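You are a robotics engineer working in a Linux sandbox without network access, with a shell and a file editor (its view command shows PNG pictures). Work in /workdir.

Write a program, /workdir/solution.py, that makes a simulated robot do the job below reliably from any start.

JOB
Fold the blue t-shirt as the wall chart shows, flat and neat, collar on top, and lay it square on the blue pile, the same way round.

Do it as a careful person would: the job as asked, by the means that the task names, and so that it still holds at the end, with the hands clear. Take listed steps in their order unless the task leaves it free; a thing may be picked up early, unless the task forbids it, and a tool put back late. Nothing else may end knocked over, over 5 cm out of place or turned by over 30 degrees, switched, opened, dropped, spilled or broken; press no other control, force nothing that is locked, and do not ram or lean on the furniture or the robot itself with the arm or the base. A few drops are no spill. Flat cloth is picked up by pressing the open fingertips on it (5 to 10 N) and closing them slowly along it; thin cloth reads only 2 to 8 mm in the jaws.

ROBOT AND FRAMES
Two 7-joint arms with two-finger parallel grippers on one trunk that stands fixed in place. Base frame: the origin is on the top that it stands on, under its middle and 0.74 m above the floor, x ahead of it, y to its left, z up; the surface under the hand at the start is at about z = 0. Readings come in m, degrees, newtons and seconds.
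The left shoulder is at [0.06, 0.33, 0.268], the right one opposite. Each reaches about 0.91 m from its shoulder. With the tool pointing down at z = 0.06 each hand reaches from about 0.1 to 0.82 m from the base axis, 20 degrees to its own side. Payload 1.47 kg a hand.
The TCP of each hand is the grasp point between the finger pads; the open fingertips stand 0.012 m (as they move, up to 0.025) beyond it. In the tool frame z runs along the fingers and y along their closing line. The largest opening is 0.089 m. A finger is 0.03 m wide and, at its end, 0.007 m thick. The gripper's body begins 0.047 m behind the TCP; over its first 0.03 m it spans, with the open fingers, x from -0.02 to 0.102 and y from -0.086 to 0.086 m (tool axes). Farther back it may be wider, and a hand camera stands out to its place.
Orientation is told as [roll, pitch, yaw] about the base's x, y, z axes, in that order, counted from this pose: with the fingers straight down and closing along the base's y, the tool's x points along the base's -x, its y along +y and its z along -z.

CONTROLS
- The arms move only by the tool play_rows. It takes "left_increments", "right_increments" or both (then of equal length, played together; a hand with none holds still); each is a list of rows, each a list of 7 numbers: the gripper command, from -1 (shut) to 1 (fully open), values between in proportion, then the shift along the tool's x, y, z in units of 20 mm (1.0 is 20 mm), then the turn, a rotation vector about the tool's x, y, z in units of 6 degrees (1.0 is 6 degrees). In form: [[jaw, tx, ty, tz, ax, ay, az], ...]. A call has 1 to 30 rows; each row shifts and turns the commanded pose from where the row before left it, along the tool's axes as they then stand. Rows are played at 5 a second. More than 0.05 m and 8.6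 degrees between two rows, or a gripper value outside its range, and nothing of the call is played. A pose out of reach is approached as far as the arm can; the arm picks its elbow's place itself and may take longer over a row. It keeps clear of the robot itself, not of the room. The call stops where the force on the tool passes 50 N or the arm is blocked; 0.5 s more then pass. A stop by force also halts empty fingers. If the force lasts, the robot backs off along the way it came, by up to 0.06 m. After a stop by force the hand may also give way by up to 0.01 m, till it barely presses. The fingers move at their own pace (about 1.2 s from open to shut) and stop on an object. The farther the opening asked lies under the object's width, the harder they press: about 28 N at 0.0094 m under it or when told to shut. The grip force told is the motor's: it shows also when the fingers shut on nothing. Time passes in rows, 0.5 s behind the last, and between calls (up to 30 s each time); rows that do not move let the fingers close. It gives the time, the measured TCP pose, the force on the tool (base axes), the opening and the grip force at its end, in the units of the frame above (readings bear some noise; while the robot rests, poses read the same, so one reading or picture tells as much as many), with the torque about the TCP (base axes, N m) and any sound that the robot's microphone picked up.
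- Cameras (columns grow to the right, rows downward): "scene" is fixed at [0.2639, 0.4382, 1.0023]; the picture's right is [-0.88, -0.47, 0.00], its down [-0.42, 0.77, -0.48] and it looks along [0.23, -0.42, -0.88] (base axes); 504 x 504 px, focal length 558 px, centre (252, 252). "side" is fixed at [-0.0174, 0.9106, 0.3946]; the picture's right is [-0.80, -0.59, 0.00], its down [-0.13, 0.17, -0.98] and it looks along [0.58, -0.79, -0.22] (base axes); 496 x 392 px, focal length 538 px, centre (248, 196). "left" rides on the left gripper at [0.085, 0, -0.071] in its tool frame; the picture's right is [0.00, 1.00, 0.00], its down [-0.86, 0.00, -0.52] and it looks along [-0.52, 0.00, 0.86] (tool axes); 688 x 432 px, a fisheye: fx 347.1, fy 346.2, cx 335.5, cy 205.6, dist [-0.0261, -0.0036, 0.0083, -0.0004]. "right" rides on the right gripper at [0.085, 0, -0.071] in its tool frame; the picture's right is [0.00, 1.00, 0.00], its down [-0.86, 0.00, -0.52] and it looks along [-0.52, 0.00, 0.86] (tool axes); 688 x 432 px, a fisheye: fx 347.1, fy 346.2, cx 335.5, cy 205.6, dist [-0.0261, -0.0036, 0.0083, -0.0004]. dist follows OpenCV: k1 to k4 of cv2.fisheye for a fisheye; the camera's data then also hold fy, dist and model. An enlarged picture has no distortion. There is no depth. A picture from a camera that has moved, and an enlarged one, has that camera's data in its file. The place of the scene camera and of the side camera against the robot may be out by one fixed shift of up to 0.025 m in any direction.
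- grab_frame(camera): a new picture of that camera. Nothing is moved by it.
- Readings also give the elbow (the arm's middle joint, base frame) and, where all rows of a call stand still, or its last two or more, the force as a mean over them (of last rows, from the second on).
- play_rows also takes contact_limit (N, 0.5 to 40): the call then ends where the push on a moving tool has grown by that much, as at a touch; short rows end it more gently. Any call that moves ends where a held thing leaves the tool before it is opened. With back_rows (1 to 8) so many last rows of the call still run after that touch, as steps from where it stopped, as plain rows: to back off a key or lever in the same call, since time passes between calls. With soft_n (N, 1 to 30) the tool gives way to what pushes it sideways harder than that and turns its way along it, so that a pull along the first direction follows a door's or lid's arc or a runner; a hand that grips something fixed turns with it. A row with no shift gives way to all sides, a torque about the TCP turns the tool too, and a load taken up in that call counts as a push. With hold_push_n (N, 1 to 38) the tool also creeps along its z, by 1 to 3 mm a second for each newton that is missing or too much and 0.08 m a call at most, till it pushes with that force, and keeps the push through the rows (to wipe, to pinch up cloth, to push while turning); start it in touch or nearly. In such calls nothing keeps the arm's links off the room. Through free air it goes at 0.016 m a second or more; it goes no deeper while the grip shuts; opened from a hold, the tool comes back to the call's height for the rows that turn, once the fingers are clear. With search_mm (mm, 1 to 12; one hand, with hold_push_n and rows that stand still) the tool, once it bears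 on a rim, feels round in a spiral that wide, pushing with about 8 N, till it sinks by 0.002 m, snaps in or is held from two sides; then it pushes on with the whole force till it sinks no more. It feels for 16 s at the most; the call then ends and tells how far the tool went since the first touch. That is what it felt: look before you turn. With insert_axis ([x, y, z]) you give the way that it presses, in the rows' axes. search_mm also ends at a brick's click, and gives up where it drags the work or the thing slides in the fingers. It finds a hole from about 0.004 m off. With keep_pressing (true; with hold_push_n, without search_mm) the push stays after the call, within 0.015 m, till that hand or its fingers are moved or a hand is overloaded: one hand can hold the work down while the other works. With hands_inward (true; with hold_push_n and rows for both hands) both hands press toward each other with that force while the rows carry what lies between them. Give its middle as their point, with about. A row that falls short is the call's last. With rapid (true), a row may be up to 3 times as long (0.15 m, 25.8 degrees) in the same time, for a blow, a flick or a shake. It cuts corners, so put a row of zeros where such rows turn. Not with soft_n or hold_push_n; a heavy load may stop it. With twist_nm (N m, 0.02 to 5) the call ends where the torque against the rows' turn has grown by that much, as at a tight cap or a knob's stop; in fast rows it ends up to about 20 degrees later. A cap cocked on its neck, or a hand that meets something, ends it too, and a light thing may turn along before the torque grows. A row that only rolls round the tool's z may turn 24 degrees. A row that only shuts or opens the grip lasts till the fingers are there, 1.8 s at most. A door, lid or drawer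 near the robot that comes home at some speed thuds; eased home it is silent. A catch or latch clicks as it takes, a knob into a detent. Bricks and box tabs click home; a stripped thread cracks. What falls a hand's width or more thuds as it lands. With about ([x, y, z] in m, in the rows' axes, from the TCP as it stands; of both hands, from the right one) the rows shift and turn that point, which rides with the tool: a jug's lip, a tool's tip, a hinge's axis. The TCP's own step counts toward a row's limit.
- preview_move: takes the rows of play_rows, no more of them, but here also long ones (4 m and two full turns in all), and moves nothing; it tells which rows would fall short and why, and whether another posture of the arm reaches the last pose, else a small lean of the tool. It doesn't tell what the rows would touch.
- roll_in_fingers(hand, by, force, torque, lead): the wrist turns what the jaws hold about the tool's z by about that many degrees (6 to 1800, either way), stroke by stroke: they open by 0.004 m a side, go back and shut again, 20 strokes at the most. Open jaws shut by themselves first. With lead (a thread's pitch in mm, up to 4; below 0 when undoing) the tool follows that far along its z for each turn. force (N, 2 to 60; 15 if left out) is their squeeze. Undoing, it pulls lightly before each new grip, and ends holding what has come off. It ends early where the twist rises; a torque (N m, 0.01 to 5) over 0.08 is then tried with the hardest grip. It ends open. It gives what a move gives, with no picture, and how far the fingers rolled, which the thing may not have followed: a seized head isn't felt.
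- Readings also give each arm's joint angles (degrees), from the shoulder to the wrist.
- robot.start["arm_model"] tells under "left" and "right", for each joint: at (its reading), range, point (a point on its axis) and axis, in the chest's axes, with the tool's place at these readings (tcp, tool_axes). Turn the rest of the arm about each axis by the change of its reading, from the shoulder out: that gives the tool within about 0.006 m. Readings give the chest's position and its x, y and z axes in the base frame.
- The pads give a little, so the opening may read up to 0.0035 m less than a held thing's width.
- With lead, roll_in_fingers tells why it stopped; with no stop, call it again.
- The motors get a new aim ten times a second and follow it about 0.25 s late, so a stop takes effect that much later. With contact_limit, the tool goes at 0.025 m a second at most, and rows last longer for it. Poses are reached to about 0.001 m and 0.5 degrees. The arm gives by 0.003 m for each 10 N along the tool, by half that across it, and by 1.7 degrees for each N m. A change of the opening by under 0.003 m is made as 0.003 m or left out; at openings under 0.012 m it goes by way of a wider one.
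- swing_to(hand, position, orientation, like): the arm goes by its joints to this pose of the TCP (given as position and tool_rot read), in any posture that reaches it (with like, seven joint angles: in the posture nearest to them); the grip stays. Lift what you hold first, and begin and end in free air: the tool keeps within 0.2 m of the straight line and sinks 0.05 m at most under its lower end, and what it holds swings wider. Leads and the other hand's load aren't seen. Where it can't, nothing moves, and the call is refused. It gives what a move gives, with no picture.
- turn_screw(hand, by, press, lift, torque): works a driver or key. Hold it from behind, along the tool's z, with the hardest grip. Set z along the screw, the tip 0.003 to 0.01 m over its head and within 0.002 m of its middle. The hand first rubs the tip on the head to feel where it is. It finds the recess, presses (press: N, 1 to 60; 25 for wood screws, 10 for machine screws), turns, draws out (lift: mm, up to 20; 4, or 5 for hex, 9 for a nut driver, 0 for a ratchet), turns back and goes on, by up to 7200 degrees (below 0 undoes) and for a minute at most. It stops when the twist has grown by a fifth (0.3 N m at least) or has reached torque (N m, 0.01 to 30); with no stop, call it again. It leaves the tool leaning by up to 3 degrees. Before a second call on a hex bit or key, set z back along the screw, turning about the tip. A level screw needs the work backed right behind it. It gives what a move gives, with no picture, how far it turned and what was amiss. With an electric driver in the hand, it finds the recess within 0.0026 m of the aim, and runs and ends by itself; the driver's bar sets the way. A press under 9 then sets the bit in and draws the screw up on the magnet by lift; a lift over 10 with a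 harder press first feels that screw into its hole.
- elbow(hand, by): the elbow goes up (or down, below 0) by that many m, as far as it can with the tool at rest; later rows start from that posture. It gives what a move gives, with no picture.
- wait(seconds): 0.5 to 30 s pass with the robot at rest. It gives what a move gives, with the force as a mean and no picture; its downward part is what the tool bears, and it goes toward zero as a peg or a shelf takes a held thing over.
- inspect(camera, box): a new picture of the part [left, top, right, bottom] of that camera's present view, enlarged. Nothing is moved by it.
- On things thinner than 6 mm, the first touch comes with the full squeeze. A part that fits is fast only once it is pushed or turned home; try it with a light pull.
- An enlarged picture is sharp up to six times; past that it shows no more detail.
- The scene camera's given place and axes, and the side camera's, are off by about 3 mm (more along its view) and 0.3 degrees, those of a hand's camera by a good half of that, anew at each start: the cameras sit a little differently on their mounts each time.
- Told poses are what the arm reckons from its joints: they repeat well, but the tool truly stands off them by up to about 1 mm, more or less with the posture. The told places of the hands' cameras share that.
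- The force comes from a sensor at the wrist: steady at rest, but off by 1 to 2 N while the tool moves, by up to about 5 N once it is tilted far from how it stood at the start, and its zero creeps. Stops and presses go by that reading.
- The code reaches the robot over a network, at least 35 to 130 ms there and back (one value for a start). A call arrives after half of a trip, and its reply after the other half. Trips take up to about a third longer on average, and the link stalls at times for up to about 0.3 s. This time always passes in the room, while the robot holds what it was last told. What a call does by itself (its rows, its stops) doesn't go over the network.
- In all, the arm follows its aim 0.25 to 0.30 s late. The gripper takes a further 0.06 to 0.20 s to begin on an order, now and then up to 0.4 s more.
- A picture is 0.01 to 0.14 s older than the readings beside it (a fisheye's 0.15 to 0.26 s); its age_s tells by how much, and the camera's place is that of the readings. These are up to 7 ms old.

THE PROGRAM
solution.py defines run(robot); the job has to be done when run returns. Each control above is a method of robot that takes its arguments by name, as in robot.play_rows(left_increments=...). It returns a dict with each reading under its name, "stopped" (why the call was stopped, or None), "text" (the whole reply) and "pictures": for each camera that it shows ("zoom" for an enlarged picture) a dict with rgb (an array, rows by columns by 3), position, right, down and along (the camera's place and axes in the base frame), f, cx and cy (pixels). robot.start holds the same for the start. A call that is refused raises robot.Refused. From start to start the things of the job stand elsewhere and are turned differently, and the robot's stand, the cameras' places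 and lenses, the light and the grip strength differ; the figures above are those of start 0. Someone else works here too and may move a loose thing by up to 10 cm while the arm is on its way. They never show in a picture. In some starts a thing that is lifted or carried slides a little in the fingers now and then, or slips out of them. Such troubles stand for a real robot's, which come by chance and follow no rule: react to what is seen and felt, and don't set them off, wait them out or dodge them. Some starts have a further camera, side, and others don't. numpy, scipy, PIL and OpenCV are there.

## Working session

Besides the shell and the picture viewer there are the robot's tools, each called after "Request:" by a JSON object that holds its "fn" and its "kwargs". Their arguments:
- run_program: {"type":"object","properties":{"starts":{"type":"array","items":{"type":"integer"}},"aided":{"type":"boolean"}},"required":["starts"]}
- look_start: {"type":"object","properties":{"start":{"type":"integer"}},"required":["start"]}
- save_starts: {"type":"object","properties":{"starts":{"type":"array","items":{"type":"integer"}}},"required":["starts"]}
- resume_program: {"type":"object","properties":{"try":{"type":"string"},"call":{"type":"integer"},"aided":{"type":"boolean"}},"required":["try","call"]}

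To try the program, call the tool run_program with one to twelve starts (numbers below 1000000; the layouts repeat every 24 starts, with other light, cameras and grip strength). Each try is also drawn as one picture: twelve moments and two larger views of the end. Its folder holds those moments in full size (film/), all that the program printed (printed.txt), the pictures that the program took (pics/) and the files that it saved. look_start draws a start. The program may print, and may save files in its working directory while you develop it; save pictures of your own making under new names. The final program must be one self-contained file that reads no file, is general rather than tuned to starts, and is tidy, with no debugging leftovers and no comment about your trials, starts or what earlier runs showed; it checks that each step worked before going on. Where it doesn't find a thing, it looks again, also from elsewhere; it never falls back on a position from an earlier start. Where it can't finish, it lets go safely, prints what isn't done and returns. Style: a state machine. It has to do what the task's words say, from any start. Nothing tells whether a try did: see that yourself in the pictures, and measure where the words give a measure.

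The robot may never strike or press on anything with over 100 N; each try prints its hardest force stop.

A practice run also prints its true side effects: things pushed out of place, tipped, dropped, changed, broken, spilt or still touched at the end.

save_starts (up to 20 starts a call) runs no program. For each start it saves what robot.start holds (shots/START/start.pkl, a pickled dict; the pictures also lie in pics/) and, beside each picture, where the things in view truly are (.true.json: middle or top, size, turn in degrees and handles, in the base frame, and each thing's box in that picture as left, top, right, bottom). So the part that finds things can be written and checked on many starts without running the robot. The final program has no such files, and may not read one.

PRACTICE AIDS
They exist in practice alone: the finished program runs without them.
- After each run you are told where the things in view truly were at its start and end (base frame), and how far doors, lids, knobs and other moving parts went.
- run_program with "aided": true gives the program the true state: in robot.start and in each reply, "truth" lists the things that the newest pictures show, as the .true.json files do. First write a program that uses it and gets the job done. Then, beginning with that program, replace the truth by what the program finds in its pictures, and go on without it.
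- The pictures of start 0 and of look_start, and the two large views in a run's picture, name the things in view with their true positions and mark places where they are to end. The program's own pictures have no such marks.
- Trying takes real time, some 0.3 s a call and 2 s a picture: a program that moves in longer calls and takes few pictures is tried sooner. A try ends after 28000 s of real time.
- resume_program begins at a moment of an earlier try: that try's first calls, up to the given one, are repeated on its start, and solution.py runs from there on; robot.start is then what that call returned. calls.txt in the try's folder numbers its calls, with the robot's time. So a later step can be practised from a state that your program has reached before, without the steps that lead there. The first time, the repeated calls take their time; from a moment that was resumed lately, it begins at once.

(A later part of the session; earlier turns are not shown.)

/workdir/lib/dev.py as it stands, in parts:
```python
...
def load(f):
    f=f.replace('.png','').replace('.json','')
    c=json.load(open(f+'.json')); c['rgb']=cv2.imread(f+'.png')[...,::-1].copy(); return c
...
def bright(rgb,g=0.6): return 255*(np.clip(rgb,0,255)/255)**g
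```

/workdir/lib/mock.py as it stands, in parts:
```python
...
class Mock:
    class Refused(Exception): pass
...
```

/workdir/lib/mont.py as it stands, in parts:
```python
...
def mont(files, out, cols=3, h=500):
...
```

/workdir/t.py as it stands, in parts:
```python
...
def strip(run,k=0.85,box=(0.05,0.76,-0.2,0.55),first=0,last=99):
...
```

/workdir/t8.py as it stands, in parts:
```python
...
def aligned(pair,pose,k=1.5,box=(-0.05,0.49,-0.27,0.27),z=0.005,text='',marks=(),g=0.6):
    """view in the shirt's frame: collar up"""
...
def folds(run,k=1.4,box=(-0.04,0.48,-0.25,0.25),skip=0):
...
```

View /workdir/v/a.png

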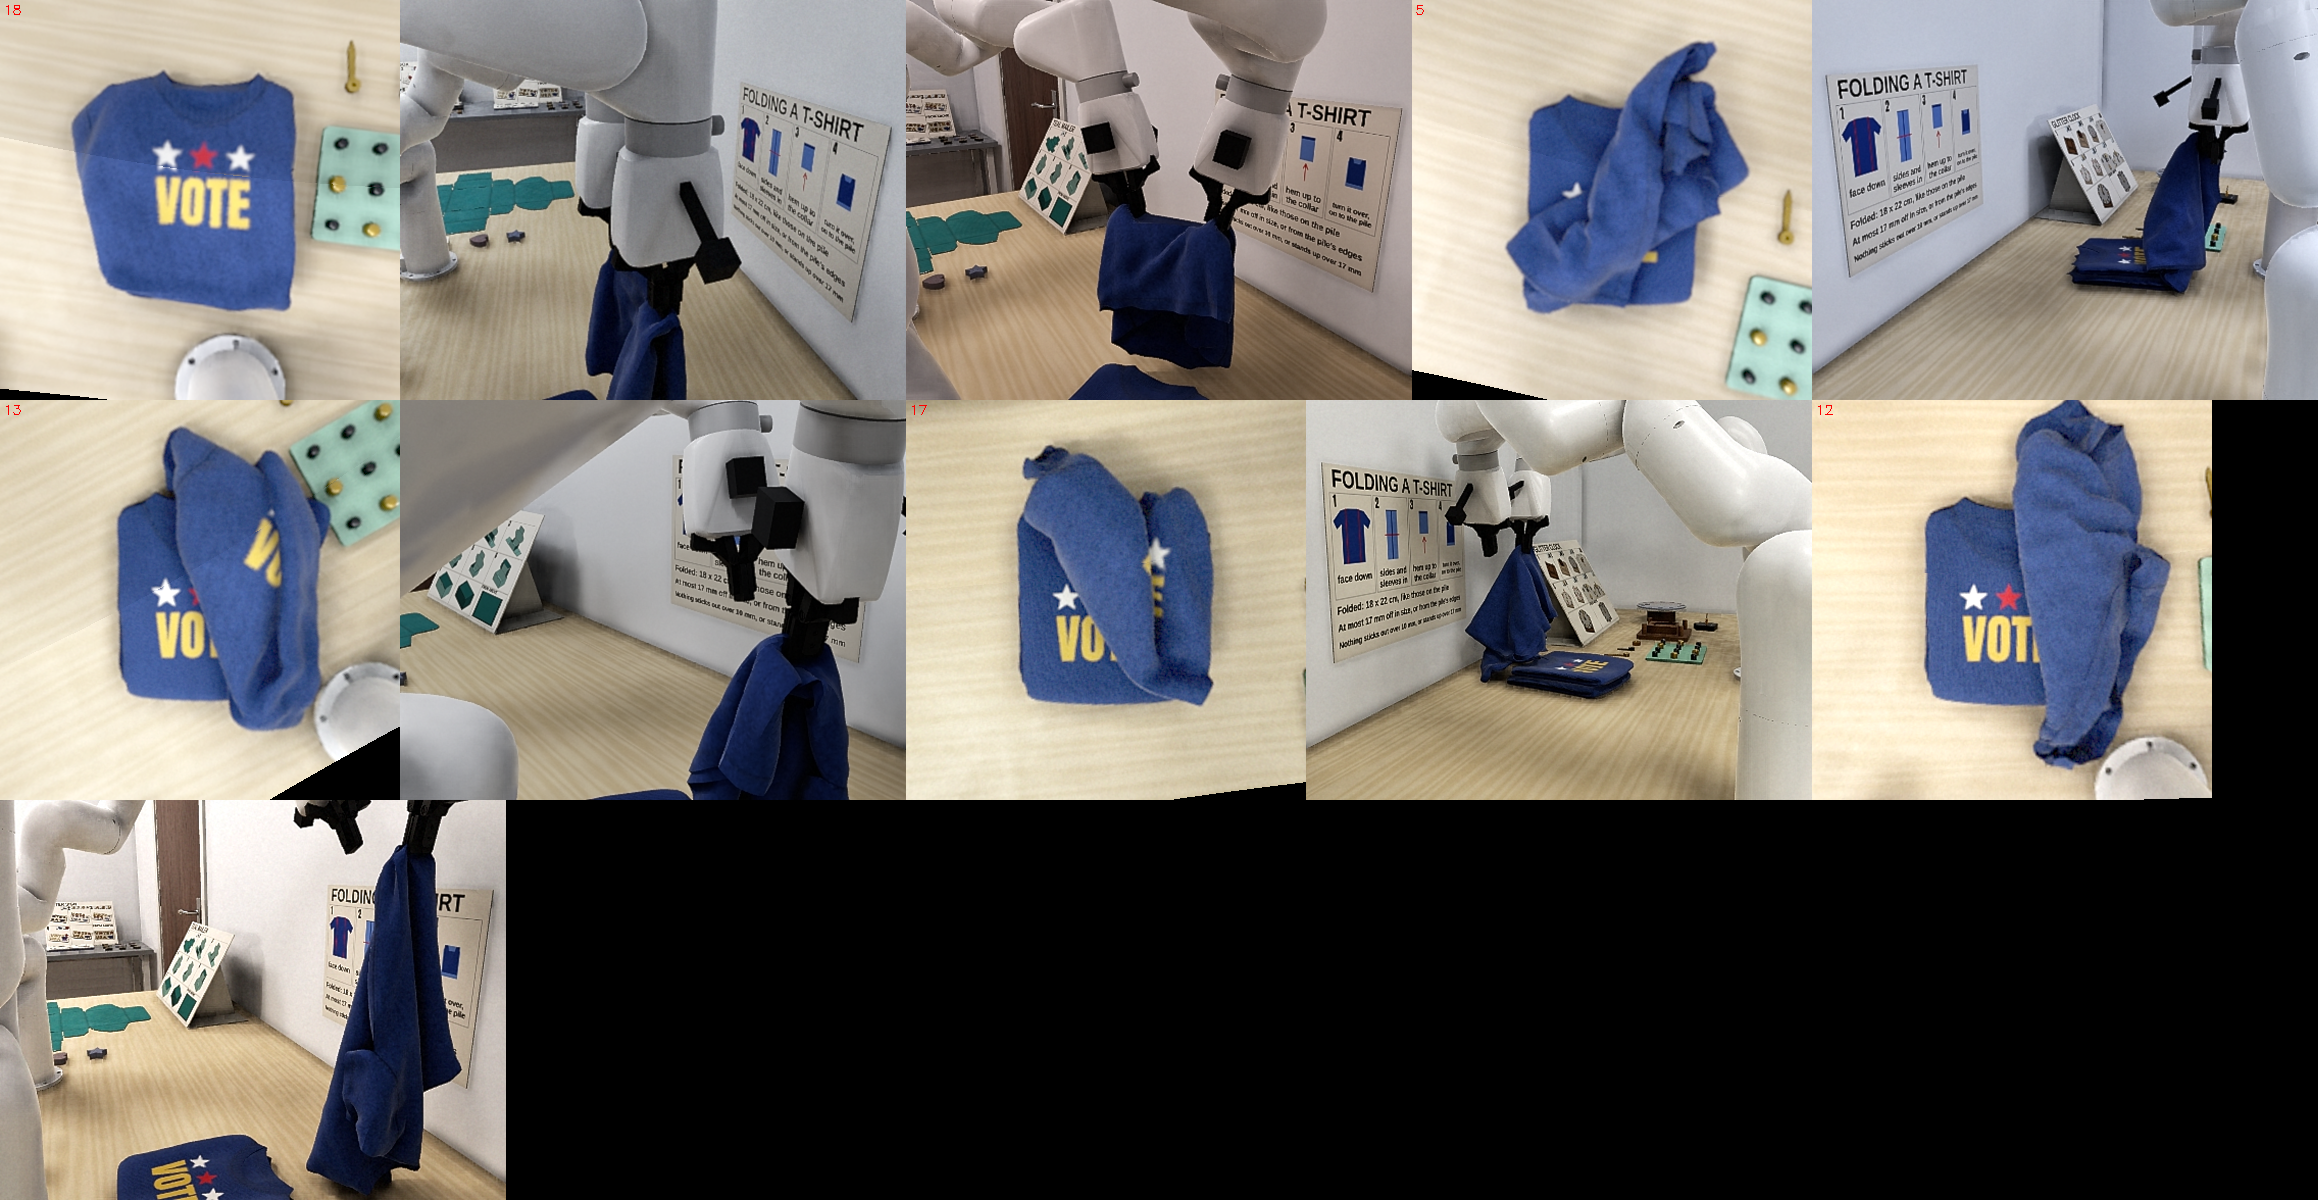

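View /workdir/runs/011_start18/film.png

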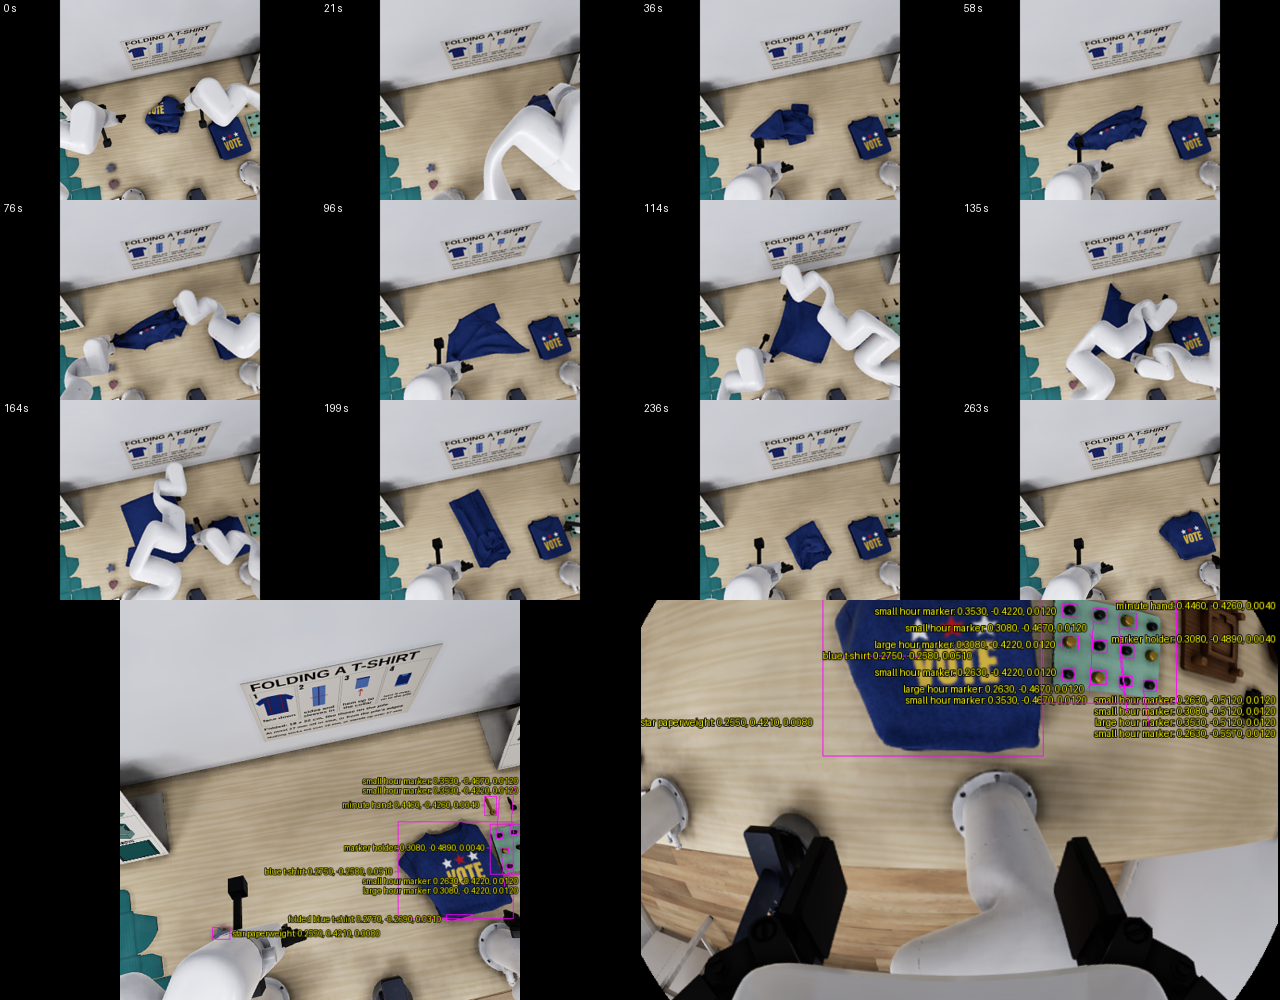

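```bash
cd /workdir; for s in 3 5 12 13 17; do echo == $s; sed -n '/^FOLD hem/,$p' runs/011_start$s/log.txt | grep -E "^(MEAS|TURN|FOLD)|down |pinch|lift|hem " | cut -c1-175 | sed 's/\[[0-9]*s t=[0-9.]*\]//'; done; python3 - <<'E'
from t8 import *
ims=[cv2.imread(f'runs/011_start18/pics/{n}_left.png') for n in (120,122,139,141,157,159,170,173)]
ims=[bright(i[:400,120:560].astype(float)).astype(np.uint8) for i in ims]
mont(ims,'v/a.png',4,400)
E
```

```text
== 3
FOLD hem ['left', 'right'] [[0.018, 0.065], [0.018, -0.065]] [[0.396, 0.065], [0.396, -0.065]] 0.022476365944054503 [[74.0, 0.0, 0.0], [74.0, -7.0, -2.0]] [[-106.0, 0.0, 0.0],
#148  down  | l [0.665 0.179 0.006] [74  0  0] F[0.1, -0.1, 2.4] w40.3 | r [0.626 0.055 0.005] [-106    0    0] F[0.0, 0.1, 0.5] w39.7
#149  pinch  | l [0.647 0.184 0.006] [74  0  0] F[0.8, 0.2, 5.3] w2.6 | r [0.609 0.061 0.003] [-106    0    0] F[1.2, -0.4, 4.1] w1.6
#150  hem  | l [0.278 0.292 0.016] [74 -7 -2] F[-0.2, 0.0, 0.5] w1.9 | r [0.243 0.167 0.015] [-76  29  -9] F[-0.1, 0.3, 0.3] w1.6
MEASURE [0.229 0.203] 4.350856710767857 [0.234 0.208]
TURN fold [ 0.232 -0.226 31.081] -0.002099401912001707 [[-16.0, -4.0, -13.0], [31.0, 33.0, 3.0]] [[-16.0, 4.0, 13.0], [31.0, -9.0, 21.0]]
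#165  down  | l [0.42  0.249 0.008] [-16  -4 -13] F[-0.4, 1.4, 4.1] w55.7 | r [0.382 0.124 0.009] [-16   4  13] F[-0.3, -1.3, 4.7] w55.7
#166  pinch  | l [0.419 0.245 0.01 ] [-16  -4 -14] F[-1.9, -5.6, 8.7] w8.0 | r [0.385 0.13  0.01 ] [-16   5  14] F[1.4, 4.9, 7.9] w7.7
#167  lift  | l [ 0.402 -0.051  0.258] [ 31   8 -12] F[3.6, -7.1, -0.1] w6.7 | r [ 0.463 -0.158  0.259] [31 -8 12] F[-4.2, 7.6, -0.4] w6.4
== 5
FOLD hem ['left', 'right'] [[0.016, 0.065], [0.016, -0.065]] [[0.389, 0.065], [0.389, -0.065]] 0.027229505446605927 [[72.0, 0.0, 1.0], [72.0, -14.0, 0.0]] [[-108.0, 0.0, 0.0],
#132  down  | l [0.621 0.2   0.006] [71  0  1] F[0.3, -0.2, 0.4] w40.0 | r [0.58  0.076 0.005] [-109    0    0] F[-0.2, 0.0, 2.3] w40.0
#133  pinch  | l [0.604 0.205 0.004] [71  1  1] F[1.3, -0.6, 5.5] w1.5 | r [0.563 0.083 0.006] [-108    1    0] F[1.7, -0.1, 5.0] w2.4
#134  hem  | l [0.245 0.323 0.018] [ 72 -14   1] F[0.3, -0.4, 0.2] w1.5 | r [0.205 0.2   0.016] [-86   0   0] F[0.4, 0.1, 0.1] w2.4
MEASURE [0.226 0.209] 1.704987918221832 [0.231 0.212]
TURN collar [  0.431  -0.208 194.278] 0.01762792843992302 [[73.0, -8.0, -27.0], [104.0, 0.0, 0.0]] [[-17.0, 0.0, 0.0], [14.0, 0.0, 0.0]]
#148  down  | l [0.22  0.334 0.014] [ 73  -8 -27] F[0.2, -0.2, -0.4] w54.5 | r [0.207 0.201 0.007] [-17   0   0] F[0.3, 0.2, 0.2] w54.7
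#149  pinch  | l [0.246 0.324 0.011] [ 73  -8 -27] F[0.2, -0.1, 0.0] w0.0 | r [0.208 0.203 0.005] [-18   0   0] F[-0.1, -0.2, 6.9] w13.2
#150  lift  | l [ 0.205 -0.199  0.246] [86  0  0] F[0.2, -0.1, 0.0] w0.0 | r [ 0.239 -0.326  0.241] [14  0  0] F[0.8, 0.3, -0.8] w6.0
== 12
FOLD hem ['left', 'right'] [[0.018, 0.065], [0.018, -0.065]] [[0.391, 0.065], [0.391, -0.065]] 0.02680700665698969 [[72.0, 0.0, 0.0], [72.0, -16.0, -1.0]] [[-108.0, 0.0, 0.0],
#132  down  | l [0.6   0.223 0.004] [72  0  0] F[0.3, -0.2, 0.3] w40.3 | r [0.56  0.098 0.005] [-108    0    0] F[0.5, -0.6, 0.3] w40.0
#133  pinch  | l [0.591 0.226 0.001] [72  0  0] F[0.1, -0.8, -0.1] w0.0 | r [0.551 0.102 0.002] [-108    0    0] F[-0.3, -0.2, 4.5] w0.0
#134  hem  | l [0.235 0.34  0.019] [ 72 -16  -1] F[0.1, -0.4, -0.2] w0.0 | r [0.196 0.219 0.017] [-84   0   0] F[0.2, 0.2, 0.2] w0.0
MEASURE [0.422 0.193] -0.07221227945785813 [0.431 0.194]
TURN collar [  0.453  -0.19  177.214] -0.01807783826446527 [[72.0, -8.0, -25.0], [87.0, 0.0, 0.0]] [[72.0, 0.0, 0.0], [87.0, 0.0, 0.0]]
MEASURE [0.422 0.193] -0.07221227945785813 [0.431 0.194]
TURN fold [ 0.105 -0.173 -2.786] 0.006519468857488726 [[72.0, -4.0, -13.0], [78.0, -1.0, -14.0]] [[-18.0, 4.0, 13.0], [-3.0, -17.0, -24.0]]
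#148  down  | l [0.599 0.221 0.011] [ 72  -4 -13] F[0.1, -0.3, 0.0] w54.7 | r [0.546 0.103 0.008] [-18   4  13] F[0.8, 0.6, -0.4] w54.7
#149  pinch  | l [0.586 0.225 0.008] [ 72  -4 -13] F[0.4, -0.6, 0.2] w0.0 | r [0.547 0.105 0.001] [-18   4  13] F[0.2, -1.2, 3.5] w4.5
#150  lift  | l [ 0.536 -0.128  0.463] [ 87  10 -25] F[0.1, -0.6, 0.1] w0.0 | r [ 0.527 -0.261  0.455] [-3  1 14] F[0.7, 0.6, -1.3] w2.9
== 13
FOLD hem ['left', 'right'] [[0.016, 0.065], [0.016, -0.065]] [[0.386, 0.065], [0.386, -0.065]] 0.03130518776120629 [[70.0, 0.0, 0.0], [70.0, 0.0, 0.0]] [[-110.0, 0.0, 0.0], [-
#129  down  | l [0.659 0.078 0.004] [70  0  0] F[0.2, -0.1, 0.0] w40.3 | r [ 0.616 -0.046  0.004] [-110    0    0] F[-0.1, 0.5, 1.9] w40.0
#130  pinch  | l [0.641 0.084 0.002] [70  0  0] F[0.9, -0.2, 3.0] w1.9 | r [ 0.6   -0.039  0.004] [-110    0    0] F[1.6, 0.6, 4.1] w4.0
#131  hem  | l [0.292 0.208 0.017] [70  0  0] F[0.3, 0.0, 0.5] w1.9 | r [0.247 0.085 0.015] [-94   0   0] F[0.2, 0.5, 0.4] w1.9
MEASURE [0.236 0.236] -12.634216734035817 [0.24  0.243]
TURN fold [  0.198  -0.185 -28.881] 0.014727357670160306 [[59.0, -7.0, -12.0], [61.0, -7.0, -12.0]] [[-31.0, 7.0, 12.0], [-29.0, -19.0, -9.0]]
#145  down  | l [0.481 0.116 0.011] [ 59  -7 -12] F[0.8, 0.0, 0.2] w54.7 | r [0.391 0.019 0.01 ] [-31   7  12] F[-1.1, -0.2, 6.0] w56.8
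#146  pinch  | l [0.456 0.129 0.007] [ 59  -7 -12] F[1.1, -0.2, 1.2] w0.0 | r [0.393 0.021 0.009] [-31   8  12] F[0.3, 1.3, 8.4] w4.8
#147  lift  | l [ 0.442 -0.245  0.274] [ 61  -5 -16] F[0.7, 0.6, -0.3] w0.0 | r [ 0.377 -0.359  0.268] [-29   7  12] F[-0.3, 1.0, -0.6] w3.5
== 17
FOLD hem ['left', 'right'] [[0.016, 0.065], [0.016, -0.065]] [[0.389, 0.065], [0.389, -0.065]] 0.024656600894658046 [[70.0, 0.0, 1.0], [70.0, -12.0, 1.0]] [[-110.0, 0.0, 0.0],
#176  down  | l [0.622 0.185 0.004] [70  0  1] F[-0.2, 0.3, 0.5] w40.5 | r [0.577 0.063 0.004] [-110    0    0] F[-0.8, -0.6, 1.6] w40.0
#177  pinch  | l [0.615 0.188 0.004] [70  1  1] F[0.6, -0.6, 5.1] w4.1 | r [0.57  0.067 0.004] [-110    0    0] F[0.7, -0.5, 5.6] w4.3
#178  hem  | l [0.259 0.319 0.018] [ 70 -12   1] F[0.2, -0.2, 0.1] w3.6 | r [0.215 0.195 0.015] [-87   0   0] F[0.3, -0.8, 1.7] w2.8
MEASURE [0.221 0.212] -7.823352111967097 [0.225 0.216]
TURN fold [ 0.359 -0.176 -7.541] 0.017778439192527508 [[62.0, -7.0, -12.0], [82.0, -2.0, -14.0]] [[62.0, 7.0, 12.0], [82.0, 2.0, 14.0]]
#192  down  | l [0.432 0.25  0.011] [ 62  -7 -12] F[0.2, 0.2, 1.3] w54.7 | r [0.37  0.136 0.011] [62  6 13] F[-0.2, 0.4, 0.9] w54.7
#193  pinch  | l [0.42  0.256 0.011] [ 62  -7 -12] F[0.2, 0.1, 3.9] w0.0 | r [0.36  0.144 0.011] [62  7 13] F[0.4, 0.1, 5.4] w6.9
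#194  lift  | l [ 0.591 -0.141  0.258] [ 82   1 -17] F[-0.2, 0.0, -0.5] w0.0 | r [ 0.576 -0.27   0.255] [83  2 14] F[-0.1, 0.0, -0.4] w6.4
```

View /workdir/v/a.png

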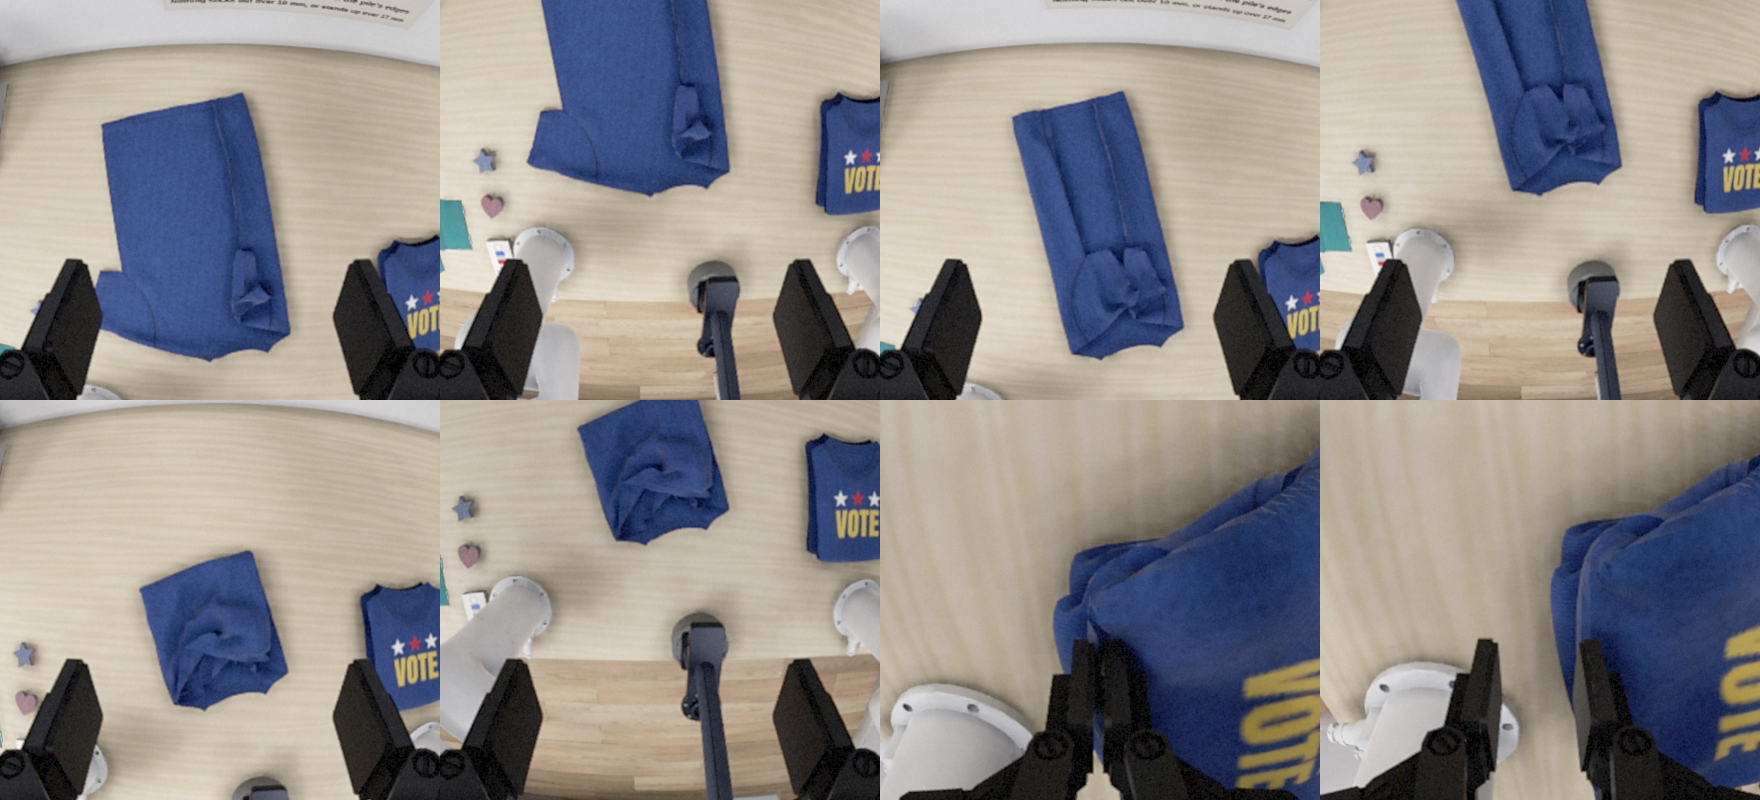

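```bash
cd /workdir; python3 - <<'E'
from t import *
ims=[]
for s,last in ((6,16),(20,10),(7,8),(17,7),(23,8),(14,6)): ims+=strip(f'011_start{s}',k=0.62,box=(0.07,0.76,-0.17,0.55),last=last)
mont(ims,'v/a.png',9,ims[0].shape[0])
E
grep -l preview e*.py lib/*.py; grep -h -i -m3 "preview" runs/*/log.txt runs/*/printed.txt | head -5 | cut -c1-400
```

```text
e4.py
lib/base.py
```

View /workdir/v/a.png

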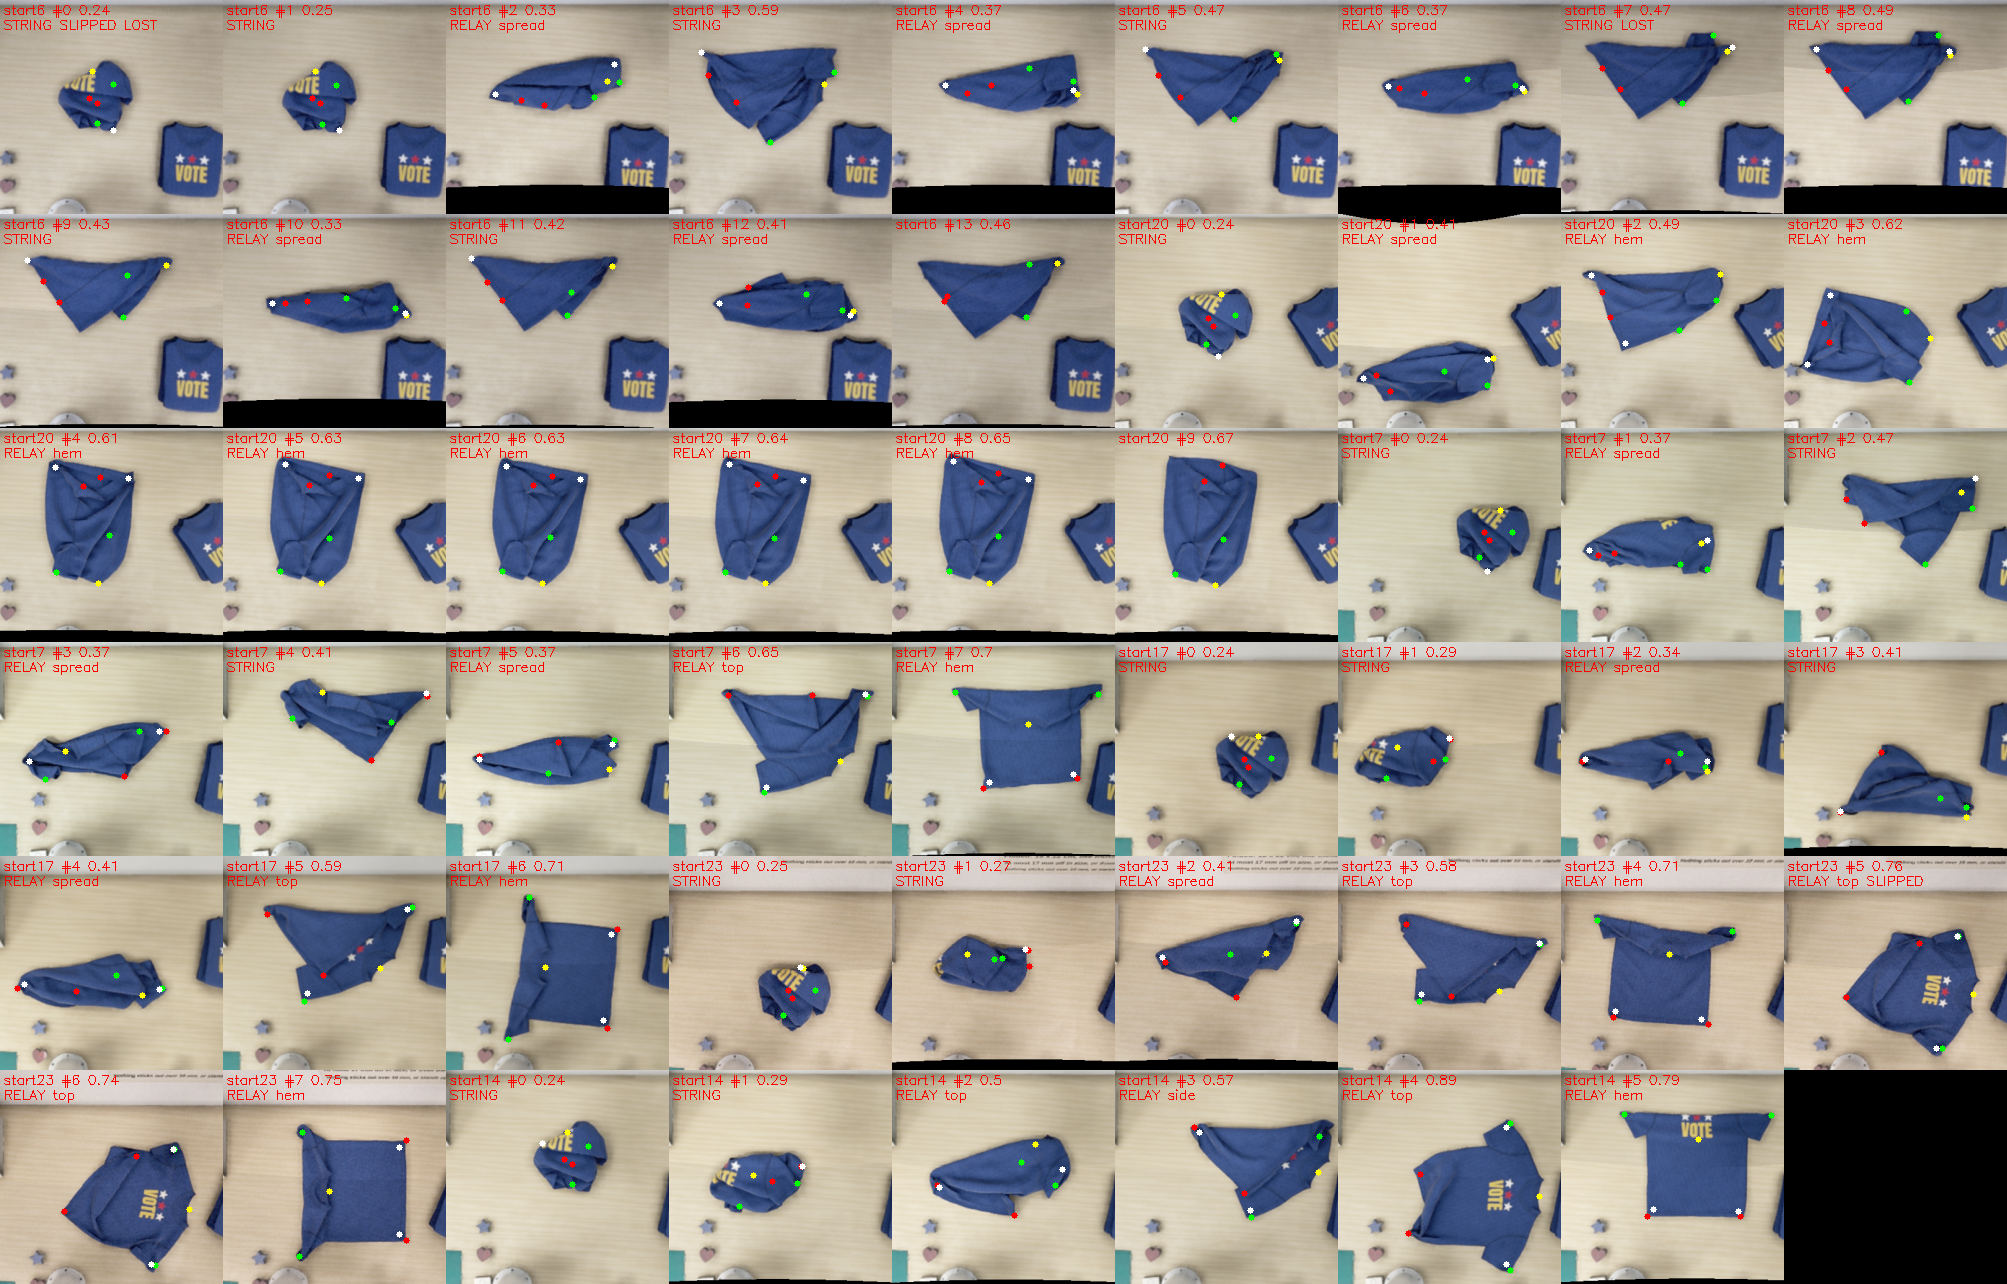

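```bash
cd /workdir
grep -n -B2 -A8 preview e4.py | head -50; sed -n '110,118p' runs/011_start18/calls.txt | cut -c1-150; grep LOOK runs/011_start18/log.txt | awk '{print $2,$(NF-1),$NF}' | tr '\n' ';'; grep -E "^JUDGE" runs/011_start18/log.txt | tail -1 | cut -c1-200;  grep LOOK runs/011_start18/log.txt | tail -2 | cut -c1-220; ls runs/005*/ runs/006*/ | head -20
```

```text
20-        for h in HANDS:
21-            q0=A.pose(h); rows[h+'_increments']=A.rows(h,[q0+(Q[h]-q0)*t for t in (.25,.5,.75,1)])
22:        try: rep=robot.preview_move(**rows); t=rep['text']
23-        except robot.Refused as e: t='REFUSED '+str(e)
24-        out.append(dict(m=m.tolist(),s=float(s),phi=phi,ln=int(ln),Q={h:Q[h].tolist() for h in HANDS},text=t))
25-    json.dump(out,open('prev.json','w'))
26-    log(rep.keys())
110 203.9 s swing_to
111 205.7 s play_rows
112 205.8 s grab_frame
113 207.3 s play_rows
114 207.4 s grab_frame
115 209.1 s play_rows
116 210.7 s play_rows
117 214.9 s play_rows
118 216.1 s play_rows
6 0.25 0.062;21 0.38 0.046;36 0.43 0.043;51 0.62 0.033;66 0.73 0.041;81 0.97 0.035;97 0.78 0.032;114 0.56 0.035;130 0.3 0.052;JUDGE 0.84 [   0.615    0.151 -169.655] down True 0 parts [0.98 0.99 1.   0.99] hems [0.002 0.157] [ 0.    -0.155] sleeves [0.356 0.191] [ 0.331 -0.247] room 0.024
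LOOK 114 pile [ 0.27  -0.265  7.461] area 0.0819 [[0.604, 0.206, 0.012], [0.621, 0.119, 0.016], [0.304, 0.007, 0.017], [0.296, 0.048, 0.022]] [0.205, 0.054, 0.002] 0.56 0.035
LOOK 130 pile [ 0.269 -0.267  7.06 ] area 0.0423 [[0.195, 0.101, 0.011], [0.236, 0.014, 0.02], [0.291, 0.006, 0.014], [0.287, 0.044, 0.02]] [0.197, 0.048, 0.002] 0.3 0.052
runs/005_start0/:
calls.txt
film
film.png
log.txt
pics
printed.txt
solution.py

runs/005_start10/:
calls.txt
film
film.png
log.txt
pics
printed.txt
solution.py

runs/005_start15/:
calls.txt
```

```bash
cd /workdir; f=$(ls runs/*/prev.json | head -1); echo $f; python3 - "$f" <<'E'
import json,sys,re,collections
o=json.load(open(sys.argv[1])); c=collections.OrderedDict()
for e in o:
    k=re.sub(r'-?\d+\.?\d*','#',e['text']); c.setdefault(k,[]).append(e['text'])
print(len(o),len(c))
for k,v in sorted(c.items(),key=lambda kv:-len(kv[1]))[:9]: print(len(v),v[0][:600],'\n')
print(set(re.findall(r'\(([a-z][^()]*)\)',' '.join(c))))
E
tail -1 $(dirname $f)/log.txt | cut -c1-500
```

```text
runs/007_start0/prev.json
70 11
50 every row is in reach 

6 left hand would fall short: row 4 (row 4: the arm is stretched; short by 0.051 m and 2.0 degrees; no clear posture reaches the last pose from here; it does with the tool turned by [-14.0, -26.0, 6.0] degrees about the base axes) 

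4 right hand would fall short: row 4 (row 4: the arm is stretched; short by 0.03 m and 2.0 degrees; no clear posture reaches the last pose from here; it does with the tool turned by [25.0, -15.0, -8.0] degrees about the base axes) 

3 right hand would fall short: row 4 (row 4: the arm is stretched; short by 0.105 m and 4.0 degrees; no clear posture reaches the last pose from here) 

1 right hand would fall short: row 4 (row 4: joint 2, 4 at its end (1 is at the shoulder); short by 0.043 m and 24.0 degrees; another posture of the arm reaches the last pose) 

1 right hand would fall short: row 4 (row 4: the arm would meet the robot's body; short by 0.06 m and 46.0 degrees; another posture of the arm reaches the last pose) 

1 right hand would fall short: row 4 (row 4: the arm would meet the other arm; short by 0.018 m and 8.0 degrees; no clear posture reaches the last pose from here) 

1 left hand would fall short: row 4 (row 4: the arm would meet the other arm; short by 0.036 m and 4.0 degrees; another posture of the arm reaches the last pose)
right hand would fall short: row 3, 4 (row 3: the arm would meet the robot's body; short by 0.025 m and 8.0 degrees; no clear posture reaches the last pose from here) 

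1 right hand would fall short: row 3, 4 (row 3: the arm is stretched; short by 0.074 m and 3.0 degrees; no clear posture reaches the last pose from here) 

{"row #: the arm would meet the robot's body; short by # m and # degrees; no clear posture reaches the last pose from here", 'row #: the arm is stretched; short by # m and # degrees; no clear posture reaches the last pose from here; it does with the tool turned by [#, #, #] degrees about the base axes', 'row #: the arm is stretched; short by # m and # degrees; no clear posture reaches the last pose from here', "row #: the arm would meet the robot's body; short by # m and # degrees; another posture of the arm reaches the last pose", 'row #: the arm would meet the other arm; short by # m and # degrees; another posture of the arm reaches the last pose', 'row #: the arm would meet the other arm; short by # m and # degrees; no clear posture reaches the last pose from here'}
dict_keys(['stopped', 'text', 'every row is in reach', 'pictures'])
```

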